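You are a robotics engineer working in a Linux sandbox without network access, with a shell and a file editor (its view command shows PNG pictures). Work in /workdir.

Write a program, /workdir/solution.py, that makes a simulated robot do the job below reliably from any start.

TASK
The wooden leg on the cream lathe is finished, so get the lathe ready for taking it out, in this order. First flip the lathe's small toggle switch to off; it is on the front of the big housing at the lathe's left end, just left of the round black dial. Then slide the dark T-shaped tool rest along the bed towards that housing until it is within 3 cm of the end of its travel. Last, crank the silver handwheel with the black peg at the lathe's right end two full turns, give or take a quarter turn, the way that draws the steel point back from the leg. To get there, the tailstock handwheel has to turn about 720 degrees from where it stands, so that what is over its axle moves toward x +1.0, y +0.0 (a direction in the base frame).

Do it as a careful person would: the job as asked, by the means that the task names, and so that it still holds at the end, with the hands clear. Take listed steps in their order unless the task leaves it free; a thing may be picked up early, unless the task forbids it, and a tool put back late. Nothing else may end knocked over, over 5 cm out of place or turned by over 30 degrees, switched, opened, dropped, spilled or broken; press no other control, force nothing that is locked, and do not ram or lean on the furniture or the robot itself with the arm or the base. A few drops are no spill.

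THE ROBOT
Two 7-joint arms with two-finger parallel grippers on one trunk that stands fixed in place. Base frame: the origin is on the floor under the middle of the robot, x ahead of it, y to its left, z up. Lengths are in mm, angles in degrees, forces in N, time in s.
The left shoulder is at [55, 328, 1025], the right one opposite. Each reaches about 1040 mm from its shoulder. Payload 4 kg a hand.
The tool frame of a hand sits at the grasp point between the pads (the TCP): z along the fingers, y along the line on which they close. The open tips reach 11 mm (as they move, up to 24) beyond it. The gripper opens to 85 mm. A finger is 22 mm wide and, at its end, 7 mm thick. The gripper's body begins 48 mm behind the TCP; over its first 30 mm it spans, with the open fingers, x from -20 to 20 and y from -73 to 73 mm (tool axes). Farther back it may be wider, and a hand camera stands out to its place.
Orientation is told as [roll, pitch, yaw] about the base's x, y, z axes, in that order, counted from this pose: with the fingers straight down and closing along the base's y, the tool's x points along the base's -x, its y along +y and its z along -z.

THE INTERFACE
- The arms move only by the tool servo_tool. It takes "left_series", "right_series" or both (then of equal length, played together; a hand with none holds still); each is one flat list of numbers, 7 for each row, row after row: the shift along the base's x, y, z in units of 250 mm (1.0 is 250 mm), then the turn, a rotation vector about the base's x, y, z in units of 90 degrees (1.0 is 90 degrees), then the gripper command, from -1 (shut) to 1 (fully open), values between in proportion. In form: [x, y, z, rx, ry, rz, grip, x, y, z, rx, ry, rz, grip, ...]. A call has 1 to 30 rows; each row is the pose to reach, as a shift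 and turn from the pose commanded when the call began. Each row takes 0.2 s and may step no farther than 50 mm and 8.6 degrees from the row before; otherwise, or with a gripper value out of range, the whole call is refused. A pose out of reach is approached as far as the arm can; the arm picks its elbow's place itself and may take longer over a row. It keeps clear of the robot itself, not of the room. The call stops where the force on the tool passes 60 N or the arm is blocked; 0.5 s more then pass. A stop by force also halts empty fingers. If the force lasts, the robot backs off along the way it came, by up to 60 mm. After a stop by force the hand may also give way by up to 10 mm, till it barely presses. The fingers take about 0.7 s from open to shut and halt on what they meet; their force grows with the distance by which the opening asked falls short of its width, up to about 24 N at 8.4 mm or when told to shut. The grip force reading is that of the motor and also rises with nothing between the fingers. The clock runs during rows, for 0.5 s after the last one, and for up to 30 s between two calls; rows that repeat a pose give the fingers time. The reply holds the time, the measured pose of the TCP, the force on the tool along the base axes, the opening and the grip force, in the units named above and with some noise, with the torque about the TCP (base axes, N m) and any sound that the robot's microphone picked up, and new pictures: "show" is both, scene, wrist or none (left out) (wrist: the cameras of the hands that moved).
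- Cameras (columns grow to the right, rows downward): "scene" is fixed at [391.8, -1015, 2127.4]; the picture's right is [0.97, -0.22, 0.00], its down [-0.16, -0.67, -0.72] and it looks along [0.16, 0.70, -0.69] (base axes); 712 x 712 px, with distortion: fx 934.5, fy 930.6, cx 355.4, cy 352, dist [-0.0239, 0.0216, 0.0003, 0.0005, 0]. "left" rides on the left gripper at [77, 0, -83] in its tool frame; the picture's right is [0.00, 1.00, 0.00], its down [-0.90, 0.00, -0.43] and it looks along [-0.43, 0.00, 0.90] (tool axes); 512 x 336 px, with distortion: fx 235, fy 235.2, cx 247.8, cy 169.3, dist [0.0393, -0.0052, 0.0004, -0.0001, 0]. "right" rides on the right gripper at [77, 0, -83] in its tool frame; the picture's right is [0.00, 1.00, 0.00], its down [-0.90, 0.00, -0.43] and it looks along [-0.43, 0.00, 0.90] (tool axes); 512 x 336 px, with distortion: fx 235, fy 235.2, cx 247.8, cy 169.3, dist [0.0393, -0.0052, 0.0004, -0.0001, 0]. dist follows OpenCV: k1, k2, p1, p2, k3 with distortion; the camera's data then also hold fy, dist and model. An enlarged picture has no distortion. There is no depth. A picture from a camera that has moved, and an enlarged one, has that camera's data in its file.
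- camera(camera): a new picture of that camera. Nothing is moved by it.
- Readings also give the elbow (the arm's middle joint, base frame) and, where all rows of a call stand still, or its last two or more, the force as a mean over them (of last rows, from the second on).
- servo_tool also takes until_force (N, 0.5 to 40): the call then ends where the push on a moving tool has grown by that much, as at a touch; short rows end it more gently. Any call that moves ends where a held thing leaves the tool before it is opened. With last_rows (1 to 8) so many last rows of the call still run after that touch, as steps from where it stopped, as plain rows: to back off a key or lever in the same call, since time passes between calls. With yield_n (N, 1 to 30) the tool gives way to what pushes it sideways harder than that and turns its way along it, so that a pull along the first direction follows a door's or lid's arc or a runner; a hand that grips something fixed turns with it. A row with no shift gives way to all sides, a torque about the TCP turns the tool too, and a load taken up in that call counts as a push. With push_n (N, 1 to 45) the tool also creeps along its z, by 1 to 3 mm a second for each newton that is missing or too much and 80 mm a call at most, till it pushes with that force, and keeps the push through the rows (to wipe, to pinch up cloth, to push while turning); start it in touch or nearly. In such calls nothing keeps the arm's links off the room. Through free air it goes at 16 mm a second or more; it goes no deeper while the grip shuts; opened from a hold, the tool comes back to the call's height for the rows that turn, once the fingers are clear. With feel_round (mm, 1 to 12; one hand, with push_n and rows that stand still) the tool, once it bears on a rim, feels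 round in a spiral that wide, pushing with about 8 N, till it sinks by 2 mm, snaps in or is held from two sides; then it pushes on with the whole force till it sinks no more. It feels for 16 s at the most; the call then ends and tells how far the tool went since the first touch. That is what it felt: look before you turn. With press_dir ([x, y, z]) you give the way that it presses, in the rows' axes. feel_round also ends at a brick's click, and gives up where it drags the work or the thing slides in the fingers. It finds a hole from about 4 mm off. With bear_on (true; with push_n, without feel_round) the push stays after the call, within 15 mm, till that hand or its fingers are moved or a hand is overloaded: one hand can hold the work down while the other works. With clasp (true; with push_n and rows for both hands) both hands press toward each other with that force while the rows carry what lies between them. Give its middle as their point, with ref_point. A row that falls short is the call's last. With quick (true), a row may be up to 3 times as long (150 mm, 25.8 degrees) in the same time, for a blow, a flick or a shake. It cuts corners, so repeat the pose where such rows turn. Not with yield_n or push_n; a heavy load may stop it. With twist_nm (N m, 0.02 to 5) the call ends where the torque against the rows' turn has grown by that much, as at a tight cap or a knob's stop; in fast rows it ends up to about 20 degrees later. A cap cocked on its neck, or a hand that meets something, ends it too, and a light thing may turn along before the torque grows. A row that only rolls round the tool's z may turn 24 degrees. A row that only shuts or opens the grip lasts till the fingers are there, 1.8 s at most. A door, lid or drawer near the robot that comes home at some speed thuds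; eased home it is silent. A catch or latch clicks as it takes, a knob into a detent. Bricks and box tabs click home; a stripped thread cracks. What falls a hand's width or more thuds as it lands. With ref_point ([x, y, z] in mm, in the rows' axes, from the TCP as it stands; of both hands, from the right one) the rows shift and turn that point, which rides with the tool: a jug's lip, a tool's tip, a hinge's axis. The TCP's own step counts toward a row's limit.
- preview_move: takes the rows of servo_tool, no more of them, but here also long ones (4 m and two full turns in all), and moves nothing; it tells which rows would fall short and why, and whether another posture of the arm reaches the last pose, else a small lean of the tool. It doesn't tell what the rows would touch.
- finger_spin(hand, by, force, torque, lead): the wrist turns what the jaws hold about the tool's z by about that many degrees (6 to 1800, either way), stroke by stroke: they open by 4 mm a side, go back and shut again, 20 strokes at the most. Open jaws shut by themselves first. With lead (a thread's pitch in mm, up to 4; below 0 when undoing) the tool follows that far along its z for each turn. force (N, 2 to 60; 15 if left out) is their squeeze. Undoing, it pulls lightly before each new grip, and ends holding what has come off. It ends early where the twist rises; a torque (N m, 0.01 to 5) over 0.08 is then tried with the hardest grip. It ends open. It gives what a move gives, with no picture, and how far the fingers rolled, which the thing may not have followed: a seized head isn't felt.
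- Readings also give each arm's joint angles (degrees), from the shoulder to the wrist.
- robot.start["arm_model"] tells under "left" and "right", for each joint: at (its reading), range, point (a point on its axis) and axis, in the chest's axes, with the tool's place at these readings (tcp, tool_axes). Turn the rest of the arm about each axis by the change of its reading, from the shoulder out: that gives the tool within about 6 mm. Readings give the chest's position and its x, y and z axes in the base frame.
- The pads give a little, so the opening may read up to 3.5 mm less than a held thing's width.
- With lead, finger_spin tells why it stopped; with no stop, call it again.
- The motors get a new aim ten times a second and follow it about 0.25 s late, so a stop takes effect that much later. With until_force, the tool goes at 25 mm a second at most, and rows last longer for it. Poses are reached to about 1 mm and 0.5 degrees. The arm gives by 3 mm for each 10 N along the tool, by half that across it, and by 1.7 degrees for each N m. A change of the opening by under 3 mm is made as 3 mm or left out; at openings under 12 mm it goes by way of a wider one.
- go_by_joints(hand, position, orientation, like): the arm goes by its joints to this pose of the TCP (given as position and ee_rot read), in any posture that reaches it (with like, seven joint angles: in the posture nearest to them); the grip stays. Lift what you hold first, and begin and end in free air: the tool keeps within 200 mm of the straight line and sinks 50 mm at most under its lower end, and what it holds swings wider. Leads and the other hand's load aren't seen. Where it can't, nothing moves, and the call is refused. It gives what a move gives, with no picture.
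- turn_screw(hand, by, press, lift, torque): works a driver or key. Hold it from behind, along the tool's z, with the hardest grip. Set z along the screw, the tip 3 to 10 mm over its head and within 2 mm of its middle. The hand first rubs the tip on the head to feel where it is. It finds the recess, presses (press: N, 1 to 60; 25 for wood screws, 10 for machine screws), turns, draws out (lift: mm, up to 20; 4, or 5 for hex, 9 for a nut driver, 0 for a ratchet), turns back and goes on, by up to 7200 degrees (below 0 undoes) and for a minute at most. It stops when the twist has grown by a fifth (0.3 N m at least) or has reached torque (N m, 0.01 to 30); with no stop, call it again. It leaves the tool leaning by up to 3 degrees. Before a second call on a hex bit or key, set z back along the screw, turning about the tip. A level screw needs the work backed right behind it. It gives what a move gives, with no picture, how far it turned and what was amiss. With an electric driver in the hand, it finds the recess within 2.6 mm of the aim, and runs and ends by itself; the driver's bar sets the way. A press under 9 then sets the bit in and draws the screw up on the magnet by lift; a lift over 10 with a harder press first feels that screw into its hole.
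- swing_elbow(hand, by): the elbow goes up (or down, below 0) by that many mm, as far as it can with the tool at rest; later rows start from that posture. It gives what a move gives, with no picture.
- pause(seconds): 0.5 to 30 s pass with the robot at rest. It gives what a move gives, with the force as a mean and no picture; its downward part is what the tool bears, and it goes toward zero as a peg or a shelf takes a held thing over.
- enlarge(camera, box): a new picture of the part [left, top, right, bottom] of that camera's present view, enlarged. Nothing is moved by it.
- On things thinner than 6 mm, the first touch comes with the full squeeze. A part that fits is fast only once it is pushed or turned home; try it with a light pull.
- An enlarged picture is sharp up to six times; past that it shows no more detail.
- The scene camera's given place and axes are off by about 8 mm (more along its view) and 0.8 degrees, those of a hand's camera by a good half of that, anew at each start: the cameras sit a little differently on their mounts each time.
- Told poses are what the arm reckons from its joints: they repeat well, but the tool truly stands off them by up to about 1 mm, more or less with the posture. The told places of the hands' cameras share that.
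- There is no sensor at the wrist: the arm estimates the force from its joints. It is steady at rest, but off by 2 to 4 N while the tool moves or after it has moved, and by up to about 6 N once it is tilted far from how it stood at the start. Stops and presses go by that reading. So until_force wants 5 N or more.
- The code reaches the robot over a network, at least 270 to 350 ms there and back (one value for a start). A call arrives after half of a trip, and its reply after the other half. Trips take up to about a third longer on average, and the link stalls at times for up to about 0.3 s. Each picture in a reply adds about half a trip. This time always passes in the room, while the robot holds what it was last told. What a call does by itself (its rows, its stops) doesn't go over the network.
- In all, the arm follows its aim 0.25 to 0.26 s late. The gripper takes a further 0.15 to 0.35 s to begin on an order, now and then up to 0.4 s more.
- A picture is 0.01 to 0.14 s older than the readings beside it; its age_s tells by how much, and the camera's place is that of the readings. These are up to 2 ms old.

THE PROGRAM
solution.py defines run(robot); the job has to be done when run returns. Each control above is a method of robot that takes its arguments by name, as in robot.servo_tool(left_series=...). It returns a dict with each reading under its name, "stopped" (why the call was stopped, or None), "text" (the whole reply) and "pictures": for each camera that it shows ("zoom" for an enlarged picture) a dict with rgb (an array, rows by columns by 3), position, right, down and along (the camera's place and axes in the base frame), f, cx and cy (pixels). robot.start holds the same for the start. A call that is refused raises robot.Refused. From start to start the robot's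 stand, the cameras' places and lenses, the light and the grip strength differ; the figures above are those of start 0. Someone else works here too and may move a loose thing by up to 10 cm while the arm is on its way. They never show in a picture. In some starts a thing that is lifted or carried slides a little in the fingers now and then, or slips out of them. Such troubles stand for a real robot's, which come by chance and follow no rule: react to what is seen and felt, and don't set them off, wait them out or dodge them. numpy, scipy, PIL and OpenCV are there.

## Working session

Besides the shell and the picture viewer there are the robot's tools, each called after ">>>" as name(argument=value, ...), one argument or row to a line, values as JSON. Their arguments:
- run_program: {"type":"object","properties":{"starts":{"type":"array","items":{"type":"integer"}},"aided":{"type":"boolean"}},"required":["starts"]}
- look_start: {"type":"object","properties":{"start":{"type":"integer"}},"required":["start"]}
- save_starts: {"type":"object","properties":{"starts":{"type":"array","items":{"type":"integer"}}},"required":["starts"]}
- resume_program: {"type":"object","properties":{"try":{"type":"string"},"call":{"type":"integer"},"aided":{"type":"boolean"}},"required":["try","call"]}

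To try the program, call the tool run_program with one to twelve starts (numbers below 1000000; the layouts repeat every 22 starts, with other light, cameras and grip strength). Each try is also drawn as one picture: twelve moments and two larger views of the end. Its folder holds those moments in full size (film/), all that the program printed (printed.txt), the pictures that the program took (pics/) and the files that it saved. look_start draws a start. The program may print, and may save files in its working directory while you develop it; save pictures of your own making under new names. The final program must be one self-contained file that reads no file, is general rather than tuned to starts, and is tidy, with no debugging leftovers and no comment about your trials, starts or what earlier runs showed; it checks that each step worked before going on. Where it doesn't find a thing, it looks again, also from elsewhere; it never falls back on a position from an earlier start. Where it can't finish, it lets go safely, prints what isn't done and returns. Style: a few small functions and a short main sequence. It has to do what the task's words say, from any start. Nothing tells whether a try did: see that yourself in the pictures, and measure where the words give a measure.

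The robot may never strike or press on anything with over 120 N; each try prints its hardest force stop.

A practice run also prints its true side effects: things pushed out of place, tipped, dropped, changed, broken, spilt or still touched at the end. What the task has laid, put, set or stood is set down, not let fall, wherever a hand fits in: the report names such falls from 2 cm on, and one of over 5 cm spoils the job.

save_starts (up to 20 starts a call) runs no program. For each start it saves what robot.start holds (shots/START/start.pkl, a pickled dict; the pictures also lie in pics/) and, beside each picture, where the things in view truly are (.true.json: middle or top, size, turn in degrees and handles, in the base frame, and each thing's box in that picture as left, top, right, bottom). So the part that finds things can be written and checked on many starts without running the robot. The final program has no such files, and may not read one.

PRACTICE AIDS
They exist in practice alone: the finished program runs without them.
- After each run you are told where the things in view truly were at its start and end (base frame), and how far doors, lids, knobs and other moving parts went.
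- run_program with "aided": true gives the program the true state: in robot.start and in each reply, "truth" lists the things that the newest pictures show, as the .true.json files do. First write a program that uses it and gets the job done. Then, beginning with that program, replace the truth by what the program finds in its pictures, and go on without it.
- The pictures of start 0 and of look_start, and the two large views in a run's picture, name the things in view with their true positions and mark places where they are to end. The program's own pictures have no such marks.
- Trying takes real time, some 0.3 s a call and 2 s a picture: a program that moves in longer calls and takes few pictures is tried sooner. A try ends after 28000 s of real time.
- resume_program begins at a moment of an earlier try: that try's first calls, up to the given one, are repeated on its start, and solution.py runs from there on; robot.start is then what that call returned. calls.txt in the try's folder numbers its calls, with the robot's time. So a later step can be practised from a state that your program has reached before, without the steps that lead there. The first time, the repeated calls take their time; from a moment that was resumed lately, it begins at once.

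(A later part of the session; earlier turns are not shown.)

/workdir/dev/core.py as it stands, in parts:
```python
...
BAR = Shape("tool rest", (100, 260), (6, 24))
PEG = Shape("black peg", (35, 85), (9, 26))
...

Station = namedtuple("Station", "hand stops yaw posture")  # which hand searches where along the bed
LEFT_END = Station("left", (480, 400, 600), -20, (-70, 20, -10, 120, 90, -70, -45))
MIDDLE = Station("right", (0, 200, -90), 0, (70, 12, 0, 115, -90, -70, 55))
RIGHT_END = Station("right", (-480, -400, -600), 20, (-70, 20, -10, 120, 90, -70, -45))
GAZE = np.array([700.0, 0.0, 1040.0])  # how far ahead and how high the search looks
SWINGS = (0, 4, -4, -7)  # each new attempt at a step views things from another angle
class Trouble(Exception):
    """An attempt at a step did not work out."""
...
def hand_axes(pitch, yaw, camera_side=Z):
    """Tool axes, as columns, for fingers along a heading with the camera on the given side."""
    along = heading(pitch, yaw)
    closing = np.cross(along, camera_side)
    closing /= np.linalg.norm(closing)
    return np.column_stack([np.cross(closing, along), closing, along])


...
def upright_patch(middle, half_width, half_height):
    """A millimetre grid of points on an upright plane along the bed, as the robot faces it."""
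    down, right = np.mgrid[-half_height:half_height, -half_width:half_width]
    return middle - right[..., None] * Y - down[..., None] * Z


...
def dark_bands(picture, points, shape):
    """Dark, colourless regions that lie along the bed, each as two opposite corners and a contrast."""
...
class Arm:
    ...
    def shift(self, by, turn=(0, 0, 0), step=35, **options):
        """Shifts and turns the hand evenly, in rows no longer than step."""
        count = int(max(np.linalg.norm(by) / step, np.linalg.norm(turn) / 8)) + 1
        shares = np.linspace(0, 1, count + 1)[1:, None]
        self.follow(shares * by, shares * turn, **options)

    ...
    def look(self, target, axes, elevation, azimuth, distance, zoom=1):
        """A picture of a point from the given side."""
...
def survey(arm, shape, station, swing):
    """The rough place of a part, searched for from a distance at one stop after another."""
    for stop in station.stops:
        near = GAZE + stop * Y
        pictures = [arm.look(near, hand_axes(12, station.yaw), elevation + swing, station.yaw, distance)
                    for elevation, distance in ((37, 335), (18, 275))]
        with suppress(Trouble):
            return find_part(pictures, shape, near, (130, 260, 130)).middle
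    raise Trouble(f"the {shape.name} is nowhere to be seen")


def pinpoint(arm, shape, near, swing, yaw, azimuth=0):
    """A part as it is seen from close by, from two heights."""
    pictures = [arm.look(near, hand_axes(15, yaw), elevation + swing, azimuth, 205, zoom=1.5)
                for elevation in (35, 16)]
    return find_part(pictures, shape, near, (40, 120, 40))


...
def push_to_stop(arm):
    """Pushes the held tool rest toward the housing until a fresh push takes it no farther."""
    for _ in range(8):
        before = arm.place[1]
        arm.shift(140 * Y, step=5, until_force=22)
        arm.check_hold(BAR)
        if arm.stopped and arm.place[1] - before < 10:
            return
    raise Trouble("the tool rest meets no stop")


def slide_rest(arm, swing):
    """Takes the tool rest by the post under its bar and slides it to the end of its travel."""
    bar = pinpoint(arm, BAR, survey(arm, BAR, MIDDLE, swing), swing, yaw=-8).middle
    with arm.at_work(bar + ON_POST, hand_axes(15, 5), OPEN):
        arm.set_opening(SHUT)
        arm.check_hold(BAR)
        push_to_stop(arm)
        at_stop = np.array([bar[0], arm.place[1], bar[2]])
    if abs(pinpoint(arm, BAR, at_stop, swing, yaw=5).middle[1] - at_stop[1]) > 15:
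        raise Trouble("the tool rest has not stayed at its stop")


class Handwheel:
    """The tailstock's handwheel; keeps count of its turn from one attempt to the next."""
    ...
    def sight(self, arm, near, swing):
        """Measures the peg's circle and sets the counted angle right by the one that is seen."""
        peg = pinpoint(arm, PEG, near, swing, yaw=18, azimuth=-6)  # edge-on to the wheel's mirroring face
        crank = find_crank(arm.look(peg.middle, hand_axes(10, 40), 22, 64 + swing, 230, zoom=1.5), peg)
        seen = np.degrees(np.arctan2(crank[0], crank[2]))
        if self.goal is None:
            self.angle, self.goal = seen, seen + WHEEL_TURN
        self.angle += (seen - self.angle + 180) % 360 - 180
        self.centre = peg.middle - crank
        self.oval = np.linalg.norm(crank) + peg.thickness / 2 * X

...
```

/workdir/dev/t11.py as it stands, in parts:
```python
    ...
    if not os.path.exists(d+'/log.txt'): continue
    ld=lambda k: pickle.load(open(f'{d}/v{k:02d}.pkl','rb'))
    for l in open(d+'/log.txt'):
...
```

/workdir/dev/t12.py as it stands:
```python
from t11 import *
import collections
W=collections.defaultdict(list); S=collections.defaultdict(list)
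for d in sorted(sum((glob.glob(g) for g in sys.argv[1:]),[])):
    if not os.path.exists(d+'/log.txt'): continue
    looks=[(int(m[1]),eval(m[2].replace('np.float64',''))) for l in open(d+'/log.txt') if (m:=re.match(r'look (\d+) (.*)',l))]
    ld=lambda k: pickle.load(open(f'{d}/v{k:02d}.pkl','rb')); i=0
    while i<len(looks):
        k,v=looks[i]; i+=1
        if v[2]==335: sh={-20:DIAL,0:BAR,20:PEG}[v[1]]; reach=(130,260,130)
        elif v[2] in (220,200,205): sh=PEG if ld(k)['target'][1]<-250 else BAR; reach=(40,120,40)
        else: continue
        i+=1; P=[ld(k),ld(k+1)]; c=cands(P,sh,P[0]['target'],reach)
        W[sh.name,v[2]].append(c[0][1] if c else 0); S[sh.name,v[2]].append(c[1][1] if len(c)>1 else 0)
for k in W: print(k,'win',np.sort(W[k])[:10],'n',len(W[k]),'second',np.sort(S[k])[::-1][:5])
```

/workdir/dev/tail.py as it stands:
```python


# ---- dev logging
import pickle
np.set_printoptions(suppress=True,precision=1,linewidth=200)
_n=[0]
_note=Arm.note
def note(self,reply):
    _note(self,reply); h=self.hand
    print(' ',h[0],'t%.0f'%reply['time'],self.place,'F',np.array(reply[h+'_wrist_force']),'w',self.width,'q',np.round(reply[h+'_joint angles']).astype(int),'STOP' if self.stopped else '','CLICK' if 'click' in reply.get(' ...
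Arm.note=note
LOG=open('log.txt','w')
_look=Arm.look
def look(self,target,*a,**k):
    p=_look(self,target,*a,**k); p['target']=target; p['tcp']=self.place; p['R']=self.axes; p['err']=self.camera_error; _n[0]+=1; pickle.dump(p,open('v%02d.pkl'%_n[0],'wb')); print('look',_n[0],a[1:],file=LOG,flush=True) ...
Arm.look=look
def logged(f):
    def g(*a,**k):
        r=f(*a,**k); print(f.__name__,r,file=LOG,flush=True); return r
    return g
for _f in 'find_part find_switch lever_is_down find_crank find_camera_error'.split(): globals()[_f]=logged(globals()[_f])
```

```bash
cd /workdir/runs; sed -n 1,60p 017_start18/log.txt | cut -c1-150 | grep -v '^look'; echo; grep -v '^look' 017_start22/log.txt | sed -n 20,50p | cut -c1-150; echo; grep -v '^look' 017_start23/log.txt | sed -n 15,50p | cut -c1-150
```

```text
  r t0 [ 374.  -335.6 1129.6] F [0. 0. 0.] w 85.3 q [104 -28  70  93  26  96 147]   
  r t9 [ 453.9   -0.2 1193.5] F [0.8 1.9 2.5] w 85.3 q [ 73  12  -2 113 -91 -71  57]   
find_camera_error [ 6.3 -4.3  5.8]
  r t12 [ 497.3    0.1 1149. ] F [-0.2  1.1 -0.6] w 85.3 q [ 68  17   1 115 -84 -65  48]   
  r t14 [ 503.5    0.1 1030.8] F [ 0.8 -0.2  1.1] w 85.3 q [ 68  32   2 123 -73 -69  24]   
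find_part Part(middle=array([ 662.3,  -48.8, 1034.7]), length=np.float64(158.11924545790617), thickness=np.float64(12.287237580081978))
  r t16 [ 561.1  -52.8 1080.3] F [0.1 0.6 0.9] w 85.3 q [ 55  20   2 108 -98 -51  62]   
  r t19 [ 550.6  -54.5 1069.7] F [1.8 0.8 2.6] w 85.3 q [ 56  20   2 111 -97 -52  58]   
  r t21 [ 544.7  -54.8 1060.4] F [ 1.9 -0.1  1.8] w 85.3 q [ 58  21   2 113 -93 -53  52]   
  r t23 [ 544.3  -54.9 1052.1] F [1.4 1.3 1.8] w 85.3 q [ 60  24   3 116 -87 -56  44]   
  r t25 [ 542.2  -56.3 1043.4] F [ 2.5 -0.5  0. ] w 85.3 q [ 61  27   4 119 -80 -60  34]   
  r t27 [ 542.9  -57.7 1035.8] F [ 3.3 -1.   1. ] w 85.3 q [ 63  31   5 121 -77 -65  28]   
  r t29 [ 538.6  -57.5 1024.1] F [2.1 0.2 1.9] w 85.3 q [ 64  34   5 122 -75 -68  23]   
  r t31 [ 534.1  -57.6 1012.4] F [ 1.4 -0.1  1.7] w 85.3 q [ 64  35   5 123 -75 -69  21]   
  r t33 [ 555.8  -55.2 1064.5] F [ 1.2 -0.6 -0.7] w 85.3 q [ 62  24   7 115 -85 -55  44]   
  r t36 [ 522.   -56.5 1007.4] F [1.4 0.6 2.8] w 85.3 q [ 65  30   6 122 -81 -60  29]   
find_part Part(middle=array([ 660. ,  -48.8, 1034. ]), length=np.float64(156.94413864587673), thickness=np.float64(13.039074228512845))
  r t38 [ 579.2  -56.7 1004.7] F [-0.1 -0.4  0.2] w 85.3 q [ 50  32   3 128 -49 -60  15]   
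  r t43 [666.  -49.1 981.5] F [-0.5 -0.7 -0.7] w 85.3 q [ 43  40   5 116 -41 -54  14]   
  r t46 [665.6 -49.6 982. ] F [ 0.2 -2.6 -1. ] w 20.4 q [ 43  40   5 116 -41 -54  14]   
  r t52 [666.   83.3 982.1] F [ -4.6 -12.8   1. ] w 20.4 q [ 55  47   5  96 -65 -50  33]   
  r t59 [666.  224.3 982.1] F [ -5.7 -12.3   0.1] w 20.4 q [ 61  59   2  66 -84 -53  57]   
  r t61 [666.3 250.2 982.1] F [ 1.2 -5.3  0.5] w 20.0 q [ 61  62   0  58 -88 -55  63] STOP  
  r t63 [666.5 250.2 982.1] F [ 1.9 -4.7  0.7] w 20.0 q [ 62  63   0  57 -88 -57  64] STOP  
  r t66 [666.7 250.7 981.1] F [ 1.9 -0.8 -0.4] w 85.3 q [ 61  62   0  58 -88 -55  64]   
  r t68 [ 579.8  243.1 1005.3] F [ 1.8 -0.6  1.3] w 85.3 q [ 68  55  -1  71 -88 -62  58]   
  r t69 [ 567.7  249.1 1047.1] F [ 1.  -0.5  0.5] w 85.3 q [ 65  49  -7  66 -98 -61  73]   SHORT
  r t72 [ 454.3   -0.7 1194.4] F [2.3 0.  0.5] w 85.3 q [ 69  12  -6 113 -90 -72  57]   
  r t73 [ 454.2   -0.3 1193. ] F [1.7 0.1 1.1] w 85.3 q [ 69  12  -6 113 -91 -72  57]   
find_camera_error [ 6.6 -4.3  5.8]
  r t75 [ 497.4    0.2 1148.5] F [ 0.2 -1.2  0.2] w 85.3 q [ 67  18  -1 115 -84 -66  48]   
  r t77 [ 502.8    0.4 1031.2] F [ 0.6 -0.5  1.1] w 85.3 q [ 67  32   0 122 -74 -70  24]   
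  r t80 [ 496.5  200.  1148.5] F [ 2.2 -1.5 -0.8] w 85.3 q [ 74  39  -4  77 -94 -74  66]   
  r t82 [ 502.7  200.3 1032.4] F [1.1 0.3 1.7] w 85.3 q [ 74  48  -2  84 -87 -72  49]   
find_part Part(middle=array([ 665. ,  252.1, 1031.2]), length=np.float64(159.91732237601255), thickness=np.float64(12.871899813677715))
  r t84 [ 539.   226.9 1057.3] F [1.5 0.6 0.6] w 85.3 q [ 67  50 -10  63 -99 -74  70]   SHORT
  r t87 [ 453.7    0.1 1193.3] F [1.4 0.2 0.4] w 85.3 q [ 65  12 -11 113 -90 -72  57]   
  r t88 [ 454.    -0.  1193.6] F [ 1.  -0.6  1.1] w 85.3 q [ 72  12  -3 113 -91 -71  58]   
find_camera_error [ 6.3 -4.   6.1]
  r t90 [ 497.3    0.6 1147.9] F [-0.2  0.4  1. ] w 85.3 q [ 67  18  -1 116 -83 -66  47]   
  r t92 [ 503.     0.  1031.6] F [ 2.6 -0.4  0.8] w 85.3 q [ 67  32   0 122 -74 -69  25]   
  r t96 [ 496.5  200.8 1148.3] F [ 0.3 -2.1 -1.8] w 85.3 q [ 74  39  -4  77 -94 -74  67]   

  r t46 [665.7 -99.8 982.1] F [2.5 1.8 1.8] w 20.5 q [ 37  38   5 122 -32 -56   8]   
  r t53 [666.   28.7 982.2] F [ -4.7 -12.8   3.4] w 20.5 q [ 52  44   6 104 -57 -51  25]   
  r t60 [666.  170.1 982.3] F [ -4.9 -13.5   3.2] w 20.5 q [ 59  54   4  79 -78 -51  48]   
  r t65 [666.5 200.1 982.6] F [-1.3 -4.5  2.9] w 20.0 q [ 33  75 -68  70 -38 -90  75] STOP  
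  r t69 [666.8 200.1 982.5] F [ 2.  -3.5  1.4] w 20.0 q [  42  109 -137   69   26  -97  121] STOP  
  r t72 [666.3 201.1 982.4] F [ 2.9 -0.7  2.3] w 85.3 q [  41  109 -136   70   26  -96  122]   
  r t74 [ 579.9  193.  1005.2] F [ 2.7 -1.7  1.5] w 85.3 q [  45  109 -134   82   28 -110  125]   
  r t76 [ 559.3  204.2 1078.7] F [ 0.9 -0.8  1.4] w 85.3 q [  50   96 -145   72   18 -118  133]   
  r t78 [ 550.6  203.2 1068.9] F [ 1.7 -0.2  2.4] w 85.3 q [  53   99 -149   75   25 -117  136]   
  r t80 [ 543.1  204.3 1058.8] F [2.5 0.3 2. ] w 85.3 q [  53  101 -147   77   26 -118  135]   
  r t83 [ 542.9  205.  1051.7] F [ 2.6 -0.3  1. ] w 85.3 q [  53  104 -145   80   29 -116  134]   
  r t86 [ 539.7  205.9 1043.2] F [ 2.5 -0.7  1.5] w 85.3 q [  52  106 -142   82   32 -114  133]   
  r t88 [ 540.6  206.2 1034.8] F [ 3.4 -0.4  0.8] w 85.3 q [  51  109 -139   84   34 -112  131]   
  r t90 [ 537.5  206.  1024.1] F [ 4.4 -0.6  2.6] w 85.3 q [  51  111 -138   85   36 -111  130]   
  r t92 [ 532.6  205.8 1011.1] F [ 2.9 -0.7  1.7] w 85.3 q [  50  113 -137   86   37 -112  129]   
  r t96 [ 473.6   50.8 1148.9] F [2.1 0.4 0.4] w 85.3 q [  64  106 -163  109   67 -118  175]   SHORT
  r t110 [ 454.4    0.1 1194.2] F [ 2.4 -0.2  0.5] w 85.3 q [ 71  12  -4 113 -91 -71  57]   
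find_camera_error [-1.5  2.2 -2.6]
  r t113 [ 496.9    0.8 1147.9] F [ 2.3 -0.7  1.5] w 85.3 q [ 67  17  -1 115 -84 -66  49]   
  r t115 [ 504.4   -0.1 1032.2] F [2.  0.5 2.5] w 85.3 q [ 67  32   0 123 -74 -70  25]   
  r t118 [ 496.6  200.9 1149.1] F [ 1.5 -1.6  1.5] w 85.3 q [ 74  39  -4  76 -94 -74  66]   
  r t121 [ 504.1  200.5 1032.6] F [ 2.4 -1.2  1.6] w 85.3 q [ 74  48  -2  83 -88 -72  50]   
find_part Part(middle=array([ 658.5,  200. , 1033.7]), length=np.float64(156.5526598732075), thickness=np.float64(11.783533538843585))
  r t123 [ 558.4  195.4 1079.3] F [ 1.7 -1.   0.6] w 85.3 q [  64   47   -9   60 -108  -74   80]   
  r t126 [ 547.8  194.6 1069.4] F [ 3.4 -0.6  1.2] w 85.3 q [  65   47   -9   62 -108  -73   77]   
  r t128 [ 541.7  195.4 1059.8] F [ 2.3 -0.2  1.3] w 85.3 q [  66   47   -8   64 -106  -74   74]   
  r t130 [ 540.5  193.9 1052.1] F [3.4 0.5 0.2] w 85.3 q [  68   49   -6   67 -102  -74   68]   
  r t132 [ 539.4  192.3 1042.9] F [1.9 0.4 1.2] w 85.3 q [ 70  50  -4  70 -98 -74  63]   
  r t134 [ 539.1  192.  1035.5] F [2.5 0.1 1.1] w 85.3 q [ 71  52  -2  72 -95 -76  59]   
  r t136 [ 535.8  191.7 1024. ] F [ 3.2 -0.6  2.1] w 85.3 q [ 73  54   0  73 -95 -75  55]   
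  r t139 [ 530.9  191.2 1011.3] F [ 3.3 -0.9  1.9] w 85.3 q [ 73  54   1  74 -94 -75  53]   

  r t34 [ 552.9   -5.9 1062.6] F [-1.1  1.6 -0.7] w 85.2 q [ 60  28  -1 108 -89 -61  48]   
  r t36 [ 518.2   -6.7 1004.2] F [-2.   0.3 -0.6] w 85.2 q [ 64  34  -1 114 -86 -65  34]   
find_part Part(middle=array([ 657.1,    1.2, 1032.3]), length=np.float64(155.5463847938263), thickness=np.float64(12.838373323895212))
  r t39 [ 577.4   -6.2 1002.9] F [-2.   1.6 -0.7] w 85.2 q [ 57  34   5 120 -58 -57  20]   
  r t44 [662.9   0.8 980.9] F [-1.9  2.3 -0.9] w 85.2 q [ 49  42   7 110 -49 -52  18]   
  r t47 [662.9  -0.4 980.8] F [-0.1 -0.3  0.5] w 20.4 q [ 49  42   7 110 -48 -52  18]   
  r t53 [663.3 132.3 980.7] F [ -6.4 -10.3   1.4] w 20.4 q [ 59  51   6  87 -72 -50  39]   
  r t60 [663.2 273.5 980.6] F [-6.2 -9.9  1.5] w 20.4 q [ 63  64   1  54 -90 -55  66]   
  r t63 [663.5 299.7 980.3] F [-0.5  0.9 -1.2] w 20.4 q [ 63  69  -1  44 -93 -57  73] STOP  
  r t64 [663.5 299.7 980.3] F [-0.8  0.2 -0.2] w 20.4 q [ 63  69  -1  44 -92 -57  73] STOP  
  r t67 [662.6 300.2 980.5] F [-1.   0.8 -0.5] w 84.8 q [ 63  67  -1  47 -91 -55  71]   
  r t69 [ 576.3  293.  1004.3] F [ 0.5  0.4 -0.1] w 84.8 q [ 69  59  -2  61 -90 -62  64]   
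  r t71 [ 556.2  302.2 1076.6] F [-0.8  3.1 -0.6] w 84.8 q [  65   54  -13   45 -107  -68   92]   
  r t73 [ 547.1  302.4 1068.9] F [-0.7  0.5 -1. ] w 84.8 q [  66   54  -12   49 -105  -67   88]   
  r t75 [ 539.3  302.6 1057.2] F [-0.9  1.6  0.9] w 84.8 q [  67   54  -11   51 -104  -67   84]   
  r t77 [ 539.5  303.7 1051. ] F [-1.4  1.4 -0.8] w 84.8 q [ 69  55  -8  55 -99 -66  78]   
  r t80 [ 537.6  304.1 1041.3] F [-1.2  1.1 -0.7] w 84.8 q [ 71  56  -6  58 -95 -66  72]   
  r t82 [ 537.3  304.  1033.3] F [-0.9  1.4 -0.2] w 84.8 q [ 73  57  -2  60 -92 -66  66]   
  r t84 [ 534.3  306.  1023.3] F [-1.6  1.4 -0.7] w 84.8 q [ 74  59   0  61 -90 -66  62]   
  r t86 [ 529.8  304.3 1009. ] F [-0.8  0.2 -0.8] w 84.8 q [ 74  60   0  61 -90 -67  61]   
  r t90 [ 453.4   -0.5 1193.5] F [-0.1  2.3 -0.4] w 84.8 q [ 73  11  -2 113 -91 -70  57]   
```

```bash
cd /workdir/dev; cat > t14.py <<'EOF'
from t11 import *
for d in sorted(glob.glob(sys.argv[1])):
    looks=[(int(m[1]),eval(m[2].replace('np.float64',''))) for l in open(d+'/log.txt') if (m:=re.match(r'look (\d+) (.*)',l))]
    out=[]
    for k,v in looks:
        if v[2]!=205 or v[0]==21: continue
        p=pickle.load(open(f'{d}/v{k:02d}.pkl','rb')); pts=upright_patch(p['target'],380,200)
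        s=sum(w for c,w in dark_bands(p,pts,BAR) if np.linalg.norm(c.mean(0)-p['target'])<10 and 148<(c[0]-c[1])[1]<172 and 6<(c[0]-c[1])[2]<24)
        out.append('%s%d:%.1f'%('\n   y%d '%p['target'][1] if v[0]==48 else '',v[0],s))
    print(d[-11:],' '.join(out))
EOF
python3 t14.py '../runs/017*'; cat kin.py
```

```text
017_start15 
   y-100 48:2.3 44:2.8 40:2.4 36:2.3 32:2.0 28:2.2 24:3.1 20:3.2 40:2.7 
   y200 48:2.5 44:2.6 40:2.5 36:2.3 32:1.8 28:1.9 24:3.0 20:3.1
017_start18 
   y-48 48:2.3 44:2.9 40:2.4 36:2.6 32:2.4 28:1.9 24:3.2 20:3.4 40:2.4
017_start19 
   y-47 48:2.3 44:2.9 40:2.9 36:2.5 32:2.4 28:2.4 24:3.2 20:3.3 40:2.9
017_start20 
   y-48 48:2.3 44:2.5 40:2.4 36:2.3 32:2.0 28:2.3 24:3.1 20:2.9 40:2.8
017_start21 
   y-47 48:2.3 44:2.9 40:2.5 36:2.8 32:2.4 28:2.4 24:3.1 20:3.4 40:2.9
017_start22 
   y-98 48:2.3 44:2.6 40:2.8 36:2.8 32:2.5 28:2.4 24:3.6 20:3.5 40:2.5 
   y200 48:2.0 44:3.0 40:2.5 36:2.6 32:1.9 28:1.9 24:3.0 20:3.2 
   y200 48:2.0 44:3.0 40:2.5 36:2.6 32:1.9 28:2.0 24:3.1 20:3.3 40:2.5 
   y199 48:2.0 44:3.0 40:2.6 36:2.5 32:1.9 28:2.0 24:3.1 20:3.3
017_start23 
   y1 48:2.3 44:2.5 40:2.4 36:2.3 32:2.0 28:2.4 24:3.3 20:3.4 40:2.5 
   y299 48:2.5 44:2.5 40:2.1 36:2.0 32:1.5 28:1.6 24:2.9 20:3.1
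/017_start9 
   y-97 48:2.9 44:3.0 40:2.5 36:2.8 32:2.1 28:2.5 24:3.8 20:3.9 40:2.9 
   y199 48:3.1 44:3.3 40:2.2 36:3.0 32:2.1 28:2.1 24:3.0 20:3.3
import numpy as np, pickle
from scipy.spatial.transform import Rotation as Rot
from scipy.optimize import least_squares
np.set_printoptions(suppress=True,precision=1,linewidth=200)
S=pickle.load(open('/workdir/shots/0/start.pkl','rb'))
CH=np.array([0,0,1024.8])
def fk(h,q):
    m=S['arm_model'][h]
    R=np.eye(3);t=np.zeros(3);pts=[]
    for a,p,q0,qi in zip(m['axis'],m['point'],m['at'],q):
        a=np.array(a);p=np.array(p)
        pts.append(R@p+t+CH)
        Ri=Rot.from_rotvec(a/np.linalg.norm(a)*np.radians(qi-q0)).as_matrix()
        t=R@(p-Ri@p)+t;R=R@Ri
    return R@np.array(m['tcp'])+t+CH, R@np.array(m['tool_axes']).T, np.array(pts)
def frame(z,x):
    z=np.array(z,float);z/=np.linalg.norm(z);x=np.array(x,float);x-=z*(x@z);x/=np.linalg.norm(x)
    return np.column_stack([x,np.cross(z,x),z])
def ik(h,p,R,q0):
    rg=np.array(S['arm_model'][h]['range'])
    def f(q):
        P,Q,_=fk(h,q)
        return np.r_[P-p,300*Rot.from_matrix(Q@R.T).as_rotvec(),0.01*(q-q0)]
    r=least_squares(f,np.clip(q0,rg[:,0]+1,rg[:,1]-1),bounds=(rg[:,0],rg[:,1]))
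    return r.x,np.linalg.norm(r.fun[:6])
def path(h,poses,q=None):
    q=np.array(S['arm_model'][h]['at']) if q is None else q
    for p,R in poses:
        P,Q,_=fk(h,q); rv=Rot.from_matrix(R@Q.T).as_rotvec(); worst=0
        for s in np.linspace(0,1,13)[1:]:
            q,e=ik(h,P+s*(np.array(p)-P),Rot.from_rotvec(s*rv).as_matrix()@Q,q); worst=max(worst,e)
        pts=fk(h,q)[2]
        print(h,p,'q',q,'err %.1f worst %.1f'%(e,worst),'elbow',pts[3],'wrist',pts[5])
    return q
if __name__=='__main__':
    d=lambda a:np.radians(a)
    def fw(pitch,yaw=0): return [np.cos(d(pitch))*np.cos(d(yaw)),np.cos(d(pitch))*np.sin(d(yaw)),-np.sin(d(pitch))]
    print(fk('left',S['arm_model']['left']['at'])[:2])
    print('camera below')
    path('left',[([480,430,1130],frame(fw(45),[0,0,-1])),([630,460,1020],frame(fw(20),[0,0,-1]))])
    print('camera above')
    for sy in (1,-1):
        path('left',[([420,380,1130],frame([0,0,-1],[0,sy,0])),([450,400,1130],frame([0,0,-1],[1,0,0])),([480,430,1130],frame(fw(45),[0,0,1])),([630,460,1020],frame(fw(20),[0,0,1]))])
    for sy in (1,-1):
        path('right',[([420,-380,1130],frame([0,0,-1],[0,sy,0])),([550,-490,1130],frame(fw(20),[0,sy,0])),([750,-490,1050],frame(fw(0),[0,sy,0])),([750,-490,1050],frame(fw(0,30),[0,sy,0])),([750,-490,1050],frame(fw(0,60),[-sy,sy,0]))])
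```

```bash
cd /workdir/dev; python3 - <<'EOF'
s=open('core.py').read()
def rep(a,b):
    global s
    assert s.count(a)==1,a
    s=s.replace(a,b)
rep('''def pinpoint(arm, shape, near, swing, yaw, azimuth=0):
    """A part as it is seen from close by, from two heights."""
    pictures = [arm.look(near, hand_axes(15, yaw), elevation + swing, azimuth, 205, zoom=1.5)
                for elevation in (35, 16)]
''','''def pinpoint(arm, shape, near, pitch, yaw, azimuth=0):
    """A part as it is seen from close by, from two heights."""
    pictures = [arm.look(near, hand_axes(pitch, yaw), pitch + rise, azimuth, 205, zoom=1.5) for rise in (20, 1)]
''')
rep('''    for _ in range(8):
        before = arm.place[1]
        arm.shift(140 * Y, step=5, until_force=22)
''','''    for _ in range(12):
        before = arm.place[1]
        arm.shift(70 * Y, step=5, until_force=22)
''')
rep('''    bar = pinpoint(arm, BAR, survey(arm, BAR, MIDDLE, swing), swing, yaw=-8).middle
''','''    pitch = 24 + swing  # steep enough for the bar to stand clear of the dark leg
    bar = pinpoint(arm, BAR, survey(arm, BAR, MIDDLE, swing), pitch, yaw=-8).middle
''')
rep("pinpoint(arm, BAR, at_stop, swing, yaw=5)","pinpoint(arm, BAR, at_stop, pitch, yaw=5)")
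rep("peg = pinpoint(arm, PEG, near, swing, yaw=18, azimuth=-6)","peg = pinpoint(arm, PEG, near, 15 + swing, yaw=18, azimuth=-6)")
open('core.py','w').write(s)
EOF
cat > fault3.py <<'EOF'

# ---- fault injection: every step runs through all the retry angles
_sr=slide_rest
def slide_rest(arm,swing):
    _sr(arm,swing)
    if swing!=SWINGS[-1]: raise Trouble('injected')
_turn=Handwheel.turn
_k=[0]
_stops=[[90,180,630],[135,315,540],[270,405,585]][int(np.random.default_rng().integers(3))]
def turn(self,arm):
    k=_k[0]; _k[0]+=1
    if k>=3: return _turn(self,arm)
    g=self.goal; self.goal=_stops[k]
    try: _turn(self,arm)
    finally: self.goal=g
    raise Trouble('injected at %d'%_stops[k])
Handwheel.turn=turn
EOF
cat core.py tail.py fault3.py > ../solution.py; grep -n 'start' ../runs/017_start18/calls.txt | head -3; sed -n 38,46p ../runs/017_start18/calls.txt | cut -c1-200
```

```text
38 43.1 s servo_tool
39 45.5 s servo_tool
40 52.2 s servo_tool
41 58.8 s servo_tool
42 61.4 s servo_tool
43 63.0 s servo_tool
44 65.5 s servo_tool
45 67.7 s servo_tool
46 68.9 s servo_tool
```

>>> run_program(
  starts=[18,22,23,15],
  aided=true,
)

```text
start 18: the program ran to its end; ended at 205 s after 126 calls; force stops 0; side effects: none; picture: runs/018_start18/film.png
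truly, at the start (base frame, mm): lathe switch middle [643.0, 510.0, 1009.0], turned to 50.0 degrees (shut 0.0, open 50.0); tool rest middle [702.0, -50.0, 950.0], slid to 0.0 (shut 0.0, open 300.0); tailstock handwheel middle [750.0, -404.0, 1052.0], turned to -0.0 degrees (shut -1080.0, open 60.0); lathe speed dial middle [654.0, 440.0, 1000.0], turned to 0.0 degrees (shut 0.0, open 180.0); tailstock centre middle [750.0, -255.0, 1050.0], slid to -0.0 (shut -9.0, open 0.0); abrasive block middle [570.0, -570.0, 815.0], turned 0.0 degrees
truly, at the end (base frame, mm): lathe switch middle [643.0, 510.0, 991.0], turned to -0.0 degrees (shut 0.0, open 50.0); tool rest middle [702.0, 250.0, 950.0], slid to 300.0 (shut 0.0, open 300.0); tailstock handwheel middle [750.0, -404.0, 1052.0], turned to -0.0 degrees (shut -1080.0, open 60.0); lathe speed dial middle [654.0, 440.0, 1000.0], turned to 0.0 degrees (shut 0.0, open 180.0); turned leg middle [750.0, 80.0, 1050.0], turned to 144634.3 degrees (shut 0.0, open 360.0); tailstock centre middle [750.0, -255.0, 1050.0], slid to -0.0 (shut -9.0, open 0.0)
truly, parts that move: lathe switch turns from 0 (shut) to 50 (open) degrees: 50 at the start, -0 to 50 on the way, -0 at the end; tool rest slides from 0 (shut) to 300 (open) mm: 0 at the start, 0 to 300 on the way, 300 at the end; tailstock handwheel turns from -1080 (shut) to 60 (open) degrees: -0 at the start, -0 to -0 on the way, -0 at the end; lathe speed dial turns from 0 (shut) to 180 (open) degrees: 0 at the start, 0 to 0 on the way, 0 at the end; tailstock centre slides from -9 (shut) to 0 (open) mm: -0 at the start, -0 to -0 on the way, -0 at the end; turned leg turns from 0 (shut) to 360 (open) degrees: 144634 at the start, 144634 to 144634 on the way, 144634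 at the end
Done: switch the lathe off
Attempt failed: injected
Attempt failed: injected
Attempt failed: injected
Attempt failed: the tool rest is nowhere to be seen
Not done: slide the tool rest to the housing; crank the handwheel two turns back

start 22: the program ran to its end; ended at 444 s after 249 calls; force stops 0; side effects: none; picture: runs/018_start22/film.png
truly, at the start (base frame, mm): lathe switch middle [643.0, 460.0, 1009.0], turned to 50.0 degrees (shut 0.0, open 50.0); tool rest middle [702.0, -100.0, 950.0], slid to 0.0 (shut 0.0, open 300.0); tailstock handwheel middle [750.0, -454.0, 1052.0], turned to -0.0 degrees (shut -1080.0, open 60.0); lathe speed dial middle [654.0, 390.0, 1000.0], turned to 0.0 degrees (shut 0.0, open 180.0); tailstock centre middle [750.0, -305.0, 1050.0], slid to -0.0 (shut -9.0, open 0.0)
truly, at the end (base frame, mm): lathe switch middle [643.0, 460.0, 991.0], turned to -0.0 degrees (shut 0.0, open 50.0); tool rest middle [702.0, 200.0, 950.0], slid to 300.0 (shut 0.0, open 300.0); tailstock handwheel middle [750.0, -454.0, 1052.0], turned to -712.7 degrees (shut -1080.0, open 60.0); lathe speed dial middle [654.0, 390.0, 1000.0], turned to 0.0 degrees (shut 0.0, open 180.0); abrasive block middle [570.0, -620.0, 815.0], turned 0.0 degrees; tailstock centre middle [750.0, -310.0, 1050.0], slid to -5.9 (shut -9.0, open 0.0); wax stick middle [570.0, -730.0, 813.0], turned 0.0 degrees
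truly, parts that move: lathe switch turns from 0 (shut) to 50 (open) degrees: 50 at the start, -0 to 50 on the way, -0 at the end; tool rest slides from 0 (shut) to 300 (open) mm: 0 at the start, 0 to 300 on the way, 300 at the end; tailstock handwheel turns from -1080 (shut) to 60 (open) degrees: -0 at the start, -712.7 to -0 on the way, -712.7 at the end; lathe speed dial turns from 0 (shut) to 180 (open) degrees: 0 at the start, 0 to 0 on the way, 0 at the end; tailstock centre slides from -9 (shut) to 0 (open) mm: -0 at the start, -5.9 to -0 on the way, -5.9 at the end; turned leg turns from 0 (shut) to 360 (open) degrees: 146074 at the start, 146074 to 146074 on the way, 146074 at the end; lathe blast gate slides from 0 (shut) to 80 (open) mm: 0 at the start, 0 to 0 on the way, 0 at the end; dust extractor switch turns from 0 (shut) to 50 (open) degrees: -0 at the start, -0 to -0 on the way, -0 at the end
Done: switch the lathe off
Attempt failed: injected
Attempt failed: injected
Attempt failed: the tool rest is nowhere to be seen
Done: slide the tool rest to the housing
Attempt failed: injected at 90
Attempt failed: injected at 180
Attempt failed: injected at 630
Done: crank the handwheel two turns back

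start 23: the program ran to its end; ended at 476 s after 262 calls; force stops 0; side effects: none; picture: runs/018_start23/film.png
truly, at the start (base frame, mm): lathe switch middle [643.0, 560.0, 1009.0], turned to 50.0 degrees (shut 0.0, open 50.0); tool rest middle [702.0, 0.0, 950.0], slid to 0.0 (shut 0.0, open 300.0); tailstock handwheel middle [750.0, -354.0, 1052.0], turned to -0.0 degrees (shut -1080.0, open 60.0); tailstock centre middle [750.0, -205.0, 1050.0], slid to -0.0 (shut -9.0, open 0.0); lathe speed dial middle [654.0, 490.0, 1000.0], turned to 0.0 degrees (shut 0.0, open 180.0); abrasive block middle [570.0, -520.0, 815.0], turned 0.0 degrees
truly, at the end (base frame, mm): lathe switch middle [643.0, 560.0, 991.0], turned to -0.0 degrees (shut 0.0, open 50.0); tool rest middle [702.0, 300.0, 950.0], slid to 300.0 (shut 0.0, open 300.0); tailstock handwheel middle [750.0, -354.0, 1052.0], turned to -718.0 degrees (shut -1080.0, open 60.0); lathe speed dial middle [654.0, 490.0, 1000.0], turned to 0.0 degrees (shut 0.0, open 180.0); abrasive block middle [570.0, -520.0, 815.0], turned 0.0 degrees; wax stick middle [570.0, -630.0, 813.0], turned 0.0 degrees
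truly, parts that move: lathe switch turns from 0 (shut) to 50 (open) degrees: 50 at the start, -0 to 50 on the way, -0 at the end; tool rest slides from 0 (shut) to 300 (open) mm: 0 at the start, 0 to 300 on the way, 300 at the end; tailstock handwheel turns from -1080 (shut) to 60 (open) degrees: -0 at the start, -718 to -0 on the way, -718 at the end; tailstock centre slides from -9 (shut) to 0 (open) mm: -0 at the start, -6 to -0 on the way, -6 at the end; lathe speed dial turns from 0 (shut) to 180 (open) degrees: 0 at the start, 0 to 0 on the way, 0 at the end; turned leg turns from 0 (shut) to 360 (open) degrees: 163054 at the start, 163054 to 163054 on the way, 163054 at the end
Done: switch the lathe off
Attempt failed: injected
Attempt failed: injected
Attempt failed: injected
Done: slide the tool rest to the housing
Attempt failed: injected at 270
Attempt failed: injected at 405
Attempt failed: injected at 585
Done: crank the handwheel two turns back

start 15: the program ran to its end; ended at 480 s after 263 calls; force stops 0; side effects: none; picture: runs/018_start15/film.png
truly, at the start (base frame, mm): lathe switch middle [643.0, 460.0, 1009.0], turned to 50.0 degrees (shut 0.0, open 50.0); tool rest middle [702.0, -100.0, 950.0], slid to 0.0 (shut 0.0, open 300.0); tailstock handwheel middle [750.0, -454.0, 1052.0], turned to -0.0 degrees (shut -1080.0, open 60.0); lathe speed dial middle [654.0, 390.0, 1000.0], turned to 0.0 degrees (shut 0.0, open 180.0); tailstock centre middle [750.0, -305.0, 1050.0], slid to -0.0 (shut -9.0, open 0.0)
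truly, at the end (base frame, mm): lathe switch middle [643.0, 460.0, 991.0], turned to -0.0 degrees (shut 0.0, open 50.0); tool rest middle [702.0, 200.0, 950.0], slid to 300.0 (shut 0.0, open 300.0); tailstock handwheel middle [750.0, -454.0, 1052.0], turned to -716.9 degrees (shut -1080.0, open 60.0); lathe speed dial middle [654.0, 390.0, 1000.0], turned to 0.0 degrees (shut 0.0, open 180.0); abrasive block middle [570.0, -620.0, 815.0], turned 0.0 degrees; tailstock centre middle [750.0, -310.0, 1050.0], slid to -6.0 (shut -9.0, open 0.0); wax stick middle [570.0, -730.0, 813.0], turned 0.0 degrees
truly, parts that move: lathe switch turns from 0 (shut) to 50 (open) degrees: 50 at the start, -0 to 50 on the way, -0 at the end; tool rest slides from 0 (shut) to 300 (open) mm: 0 at the start, 0 to 300 on the way, 300 at the end; tailstock handwheel turns from -1080 (shut) to 60 (open) degrees: -0 at the start, -716.9 to -0 on the way, -716.9 at the end; lathe speed dial turns from 0 (shut) to 180 (open) degrees: 0 at the start, 0 to 0 on the way, 0 at the end; tailstock centre slides from -9 (shut) to 0 (open) mm: -0 at the start, -6 to -0 on the way, -6 at the end; turned leg turns from 0 (shut) to 360 (open) degrees: 150214 at the start, 150214 to 150214 on the way, 150214 at the end
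Done: switch the lathe off
Attempt failed: injected
Attempt failed: injected
Attempt failed: injected
Done: slide the tool rest to the housing
Attempt failed: injected at 90
Attempt failed: injected at 180
Attempt failed: injected at 630
Done: crank the handwheel two turns back
```

```bash
cd /workdir/dev; python3 - <<'EOF'
s=open('core.py').read()
def rep(a,b):
    global s
    assert s.count(a)==1,a
    s=s.replace(a,b)
rep('''Station = namedtuple("Station", "hand stops yaw posture")  # which hand searches where along the bed
LEFT_END = Station("left", (480, 400, 600), -20, (-70, 20, -10, 120, 90, -70, -45))
MIDDLE = Station("right", (0, 200, -90), 0, (70, 12, 0, 115, -90, -70, 55))
RIGHT_END = Station("right", (-480, -400, -600), 20, (-70, 20, -10, 120, 90, -70, -45))
''','''Station = namedtuple("Station", "hand stops pitch yaw posture")  # which hand searches where along the bed
LEFT_END = Station("left", (480, 400, 600), 12, -20, (-70, 20, -10, 120, 90, -70, -45))
MIDDLE = Station("right", (0, 200, -90), 19, 0, (70, 12, 0, 115, -90, -70, 55))
RIGHT_END = Station("right", (-480, -400, -600), 12, 20, (-70, 20, -10, 120, 90, -70, -45))
''')
rep('''    for stop in station.stops:
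        near = GAZE + stop * Y
        pictures = [arm.look(near, hand_axes(12, station.yaw), elevation + swing, station.yaw, distance)
                    for elevation, distance in ((37, 335), (18, 275))]
''','''    pitch = station.pitch + swing
    for stop in station.stops:
        near = GAZE + stop * Y
        pictures = [arm.look(near, hand_axes(pitch, station.yaw), pitch + rise, station.yaw, distance)
                    for rise, distance in ((25, 335), (6, 275))]
''')
open('core.py','w').write(s)
EOF
cat >> fault3.py <<'EOF'
_so=switch_off
def switch_off(arm,swing):
    _so(arm,swing)
    if swing!=SWINGS[-1]: raise Trouble('injected')
EOF
cat core.py tail.py fault3.py > ../solution.py; python3 t12.py '/workdir/runs/018*'
```

```text
('round black dial', 335) win [21.3 23.  23.  23.5] n 4 second [0.6 0.5 0.2 0. ]
('tool rest', 335) win [0. 0. 0. 0. 0. 0. 0. 0. 0. 0.] n 30 second [0.2 0.1 0.1 0.  0. ]
('tool rest', 205) win [3.5 3.6 3.7 3.8 3.9 4.  4.2 4.3 5.7 5.8] n 28 second [0 0 0 0 0]
('black peg', 335) win [1.6 3.8 4.1 5.4 5.5 5.5 5.6 5.6 8.  8.9] n 12 second [0. 0. 0. 0. 0.]
('black peg', 205) win [10.7 11.5 14.1 18.1 21.  23.3 23.4 26.4 26.8 27.5] n 15 second [0.8 0.1 0.  0.  0. ]
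```

>>> run_program(
  starts=[18,22,23,20],
  aided=true,
)

```text
start 18: the program ran to its end; ended at 567 s after 331 calls; force stops 0; side effects: none; picture: runs/019_start18/film.png
truly, at the start (base frame, mm): lathe switch middle [643.0, 510.0, 1009.0], turned to 50.0 degrees (shut 0.0, open 50.0); tool rest middle [702.0, -50.0, 950.0], slid to 0.0 (shut 0.0, open 300.0); tailstock handwheel middle [750.0, -404.0, 1052.0], turned to -0.0 degrees (shut -1080.0, open 60.0); lathe speed dial middle [654.0, 440.0, 1000.0], turned to 0.0 degrees (shut 0.0, open 180.0); tailstock centre middle [750.0, -255.0, 1050.0], slid to -0.0 (shut -9.0, open 0.0); abrasive block middle [570.0, -570.0, 815.0], turned 0.0 degrees
truly, at the end (base frame, mm): lathe switch middle [643.0, 510.0, 991.0], turned to -0.0 degrees (shut 0.0, open 50.0); tool rest middle [702.0, 250.0, 950.0], slid to 300.0 (shut 0.0, open 300.0); tailstock handwheel middle [750.0, -404.0, 1052.0], turned to -719.9 degrees (shut -1080.0, open 60.0); lathe speed dial middle [654.0, 440.0, 1000.0], turned to 0.0 degrees (shut 0.0, open 180.0); abrasive block middle [570.0, -570.0, 815.0], turned 0.0 degrees; wax stick middle [570.0, -680.0, 813.0], turned 0.0 degrees; tailstock centre middle [750.0, -261.0, 1050.0], slid to -6.0 (shut -9.0, open 0.0)
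truly, parts that move: lathe switch turns from 0 (shut) to 50 (open) degrees: 50 at the start, -0 to 50 on the way, -0 at the end; tool rest slides from 0 (shut) to 300 (open) mm: 0 at the start, 0 to 300 on the way, 300 at the end; tailstock handwheel turns from -1080 (shut) to 60 (open) degrees: -0 at the start, -719.9 to -0 on the way, -719.9 at the end; lathe speed dial turns from 0 (shut) to 180 (open) degrees: 0 at the start, 0 to 0 on the way, 0 at the end; tailstock centre slides from -9 (shut) to 0 (open) mm: -0 at the start, -6 to -0 on the way, -6 at the end; turned leg turns from 0 (shut) to 360 (open) degrees: 143374 at the start, 143374 to 143374 on the way, 143374 at the end
Attempt failed: injected
Attempt failed: injected
Attempt failed: injected
Done: switch the lathe off
Attempt failed: injected
Attempt failed: injected
Attempt failed: injected
Done: slide the tool rest to the housing
Attempt failed: injected at 270
Attempt failed: injected at 405
Attempt failed: injected at 585
Done: crank the handwheel two turns back

start 22: the program ran to its end; ended at 574 s after 331 calls; force stops 0; side effects: none; picture: runs/019_start22/film.png
truly, at the start (base frame, mm): lathe switch middle [643.0, 460.0, 1009.0], turned to 50.0 degrees (shut 0.0, open 50.0); tool rest middle [702.0, -100.0, 950.0], slid to 0.0 (shut 0.0, open 300.0); tailstock handwheel middle [750.0, -454.0, 1052.0], turned to -0.0 degrees (shut -1080.0, open 60.0); lathe speed dial middle [654.0, 390.0, 1000.0], turned to 0.0 degrees (shut 0.0, open 180.0); tailstock centre middle [750.0, -305.0, 1050.0], slid to -0.0 (shut -9.0, open 0.0)
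truly, at the end (base frame, mm): lathe switch middle [643.0, 460.0, 991.0], turned to -0.0 degrees (shut 0.0, open 50.0); tool rest middle [702.0, 200.0, 950.0], slid to 300.0 (shut 0.0, open 300.0); tailstock handwheel middle [750.0, -454.0, 1052.0], turned to -712.0 degrees (shut -1080.0, open 60.0); lathe speed dial middle [654.0, 390.0, 1000.0], turned to 0.0 degrees (shut 0.0, open 180.0); abrasive block middle [570.0, -620.0, 815.0], turned 0.0 degrees; tailstock centre middle [750.0, -310.0, 1050.0], slid to -5.9 (shut -9.0, open 0.0); wax stick middle [570.0, -730.0, 813.0], turned 0.0 degrees
truly, parts that move: lathe switch turns from 0 (shut) to 50 (open) degrees: 50 at the start, -0 to 50 on the way, -0 at the end; tool rest slides from 0 (shut) to 300 (open) mm: 0 at the start, 0 to 300 on the way, 300 at the end; tailstock handwheel turns from -1080 (shut) to 60 (open) degrees: -0 at the start, -712 to -0 on the way, -712 at the end; lathe speed dial turns from 0 (shut) to 180 (open) degrees: 0 at the start, 0 to 0 on the way, 0 at the end; tailstock centre slides from -9 (shut) to 0 (open) mm: -0 at the start, -5.9 to -0 on the way, -5.9 at the end; turned leg turns from 0 (shut) to 360 (open) degrees: 145594 at the start, 145594 to 145594 on the way, 145594 at the end; lathe blast gate slides from 0 (shut) to 80 (open) mm: 0 at the start, 0 to 0 on the way, 0 at the end; dust extractor switch turns from 0 (shut) to 50 (open) degrees: -0 at the start, -0 to -0 on the way, -0 at the end
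Attempt failed: injected
Attempt failed: injected
Attempt failed: injected
Done: switch the lathe off
Attempt failed: injected
Attempt failed: injected
Attempt failed: injected
Done: slide the tool rest to the housing
Attempt failed: injected at 270
Attempt failed: injected at 405
Attempt failed: injected at 585
Done: crank the handwheel two turns back

start 23: the program ran to its end; ended at 582 s after 331 calls; force stops 0; side effects: none; picture: runs/019_start23/film.png
truly, at the start (base frame, mm): lathe switch middle [643.0, 560.0, 1009.0], turned to 50.0 degrees (shut 0.0, open 50.0); tool rest middle [702.0, 0.0, 950.0], slid to 0.0 (shut 0.0, open 300.0); tailstock handwheel middle [750.0, -354.0, 1052.0], turned to -0.0 degrees (shut -1080.0, open 60.0); tailstock centre middle [750.0, -205.0, 1050.0], slid to -0.0 (shut -9.0, open 0.0); lathe speed dial middle [654.0, 490.0, 1000.0], turned to 0.0 degrees (shut 0.0, open 180.0); abrasive block middle [570.0, -520.0, 815.0], turned 0.0 degrees
truly, at the end (base frame, mm): lathe switch middle [643.0, 560.0, 991.0], turned to -0.0 degrees (shut 0.0, open 50.0); tool rest middle [702.0, 300.0, 950.0], slid to 300.0 (shut 0.0, open 300.0); tailstock handwheel middle [750.0, -354.0, 1052.0], turned to -716.4 degrees (shut -1080.0, open 60.0); lathe speed dial middle [654.0, 490.0, 1000.0], turned to 0.0 degrees (shut 0.0, open 180.0); abrasive block middle [570.0, -520.0, 815.0], turned 0.0 degrees; wax stick middle [570.0, -630.0, 813.0], turned 0.0 degrees
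truly, parts that move: lathe switch turns from 0 (shut) to 50 (open) degrees: 50 at the start, -0 to 50 on the way, -0 at the end; tool rest slides from 0 (shut) to 300 (open) mm: 0 at the start, 0 to 300 on the way, 300 at the end; tailstock handwheel turns from -1080 (shut) to 60 (open) degrees: -0 at the start, -716.4 to -0 on the way, -716.4 at the end; tailstock centre slides from -9 (shut) to 0 (open) mm: -0 at the start, -6 to -0 on the way, -6 at the end; lathe speed dial turns from 0 (shut) to 180 (open) degrees: 0 at the start, 0 to 0 on the way, 0 at the end; turned leg turns from 0 (shut) to 360 (open) degrees: 161974 at the start, 161974 to 161974 on the way, 161974 at the end
Attempt failed: injected
Attempt failed: injected
Attempt failed: injected
Done: switch the lathe off
Attempt failed: injected
Attempt failed: injected
Attempt failed: injected
Done: slide the tool rest to the housing
Attempt failed: injected at 270
Attempt failed: injected at 405
Attempt failed: injected at 585
Done: crank the handwheel two turns back

start 20: the program ran to its end; ended at 571 s after 330 calls; force stops 0; side effects: none; picture: runs/019_start20/film.png
truly, at the start (base frame, mm): lathe switch middle [643.0, 510.0, 1009.0], turned to 50.0 degrees (shut 0.0, open 50.0); tool rest middle [702.0, -50.0, 950.0], slid to 0.0 (shut 0.0, open 300.0); tailstock handwheel middle [750.0, -404.0, 1052.0], turned to -0.0 degrees (shut -1080.0, open 60.0); lathe speed dial middle [654.0, 440.0, 1000.0], turned to 0.0 degrees (shut 0.0, open 180.0); tailstock centre middle [750.0, -255.0, 1050.0], slid to -0.0 (shut -9.0, open 0.0); abrasive block middle [570.0, -570.0, 815.0], turned 0.0 degrees
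truly, at the end (base frame, mm): lathe switch middle [643.0, 510.0, 991.0], turned to -0.0 degrees (shut 0.0, open 50.0); tool rest middle [702.0, 250.0, 950.0], slid to 300.0 (shut 0.0, open 300.0); tailstock handwheel middle [750.0, -404.0, 1052.0], turned to -728.5 degrees (shut -1080.0, open 60.0); lathe speed dial middle [654.0, 440.0, 1000.0], turned to 0.0 degrees (shut 0.0, open 180.0); abrasive block middle [570.0, -570.0, 815.0], turned 0.0 degrees; wax stick middle [570.0, -680.0, 813.0], turned 0.0 degrees; tailstock centre middle [750.0, -261.0, 1050.0], slid to -6.1 (shut -9.0, open 0.0)
truly, parts that move: lathe switch turns from 0 (shut) to 50 (open) degrees: 50 at the start, -0 to 50 on the way, -0 at the end; tool rest slides from 0 (shut) to 300 (open) mm: 0 at the start, 0 to 300 on the way, 300 at the end; tailstock handwheel turns from -1080 (shut) to 60 (open) degrees: -0 at the start, -728.5 to -0 on the way, -728.5 at the end; lathe speed dial turns from 0 (shut) to 180 (open) degrees: 0 at the start, 0 to 0 on the way, 0 at the end; tailstock centre slides from -9 (shut) to 0 (open) mm: -0 at the start, -6.1 to -0 on the way, -6.1 at the end; turned leg turns from 0 (shut) to 360 (open) degrees: 147814 at the start, 147814 to 147814 on the way, 147814 at the end
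Attempt failed: injected
Attempt failed: injected
Attempt failed: injected
Done: switch the lathe off
Attempt failed: injected
Attempt failed: injected
Attempt failed: injected
Done: slide the tool rest to the housing
Attempt failed: injected at 270
Attempt failed: injected at 405
Attempt failed: injected at 585
Done: crank the handwheel two turns back
```

```bash
cd /workdir/dev; python3 t12.py '/workdir/runs/019*'; python3 - <<'EOF'
import re,glob,numpy as np
for f in sorted(glob.glob('/workdir/runs/019*/log.txt')):
    F=[np.linalg.norm([float(x) for x in m[1].split()]) for l in open(f) if (m:=re.search(r'F \[(.*?)\]',l))]
    print(f, 'max force read %.1f'%max(F), 'short',open(f).read().count('SHORT'))
EOF
cp core.py ../solution.py; python3 -m pyflakes ../solution.py 2>&1 | head; awk 'length>120' ../solution.py; grep -nE 'truth|open\(|pickle|imwrite|start [0-9]' ../solution.py; wc -l ../solution.py
```

```text
('round black dial', 335) win [17.5 18.3 18.4 18.8 19.  19.1 19.4 19.5 20.4 21.4] n 16 second [0.7 0.6 0.3 0.2 0.2]
('tool rest', 335) win [0.  0.  0.  0.  0.  0.  0.  0.  0.  0.1] n 28 second [0.2 0.1 0.1 0.1 0. ]
('tool rest', 205) win [3.1 3.1 3.3 3.7 3.8 3.8 3.9 4.7 5.  5.1] n 32 second [0 0 0 0 0]
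('black peg', 335) win [1.1 1.6 3.2 4.1 4.6 5.  5.1 5.3 5.7 5.8] n 16 second [0.1 0.1 0.1 0.  0. ]
('black peg', 205) win [15.2 16.8 17.5 18.1 21.8 24.  24.5 26.3 26.4 26.9] n 20 second [3.8 1.3 0.8 0.  0. ]
/workdir/runs/019_start18/log.txt max force read 15.3 short 0
/workdir/runs/019_start20/log.txt max force read 21.9 short 0
/workdir/runs/019_start22/log.txt max force read 14.9 short 0
/workdir/runs/019_start23/log.txt max force read 13.6 short 0
python3.13: No module named pyflakes
416 ../solution.py
```

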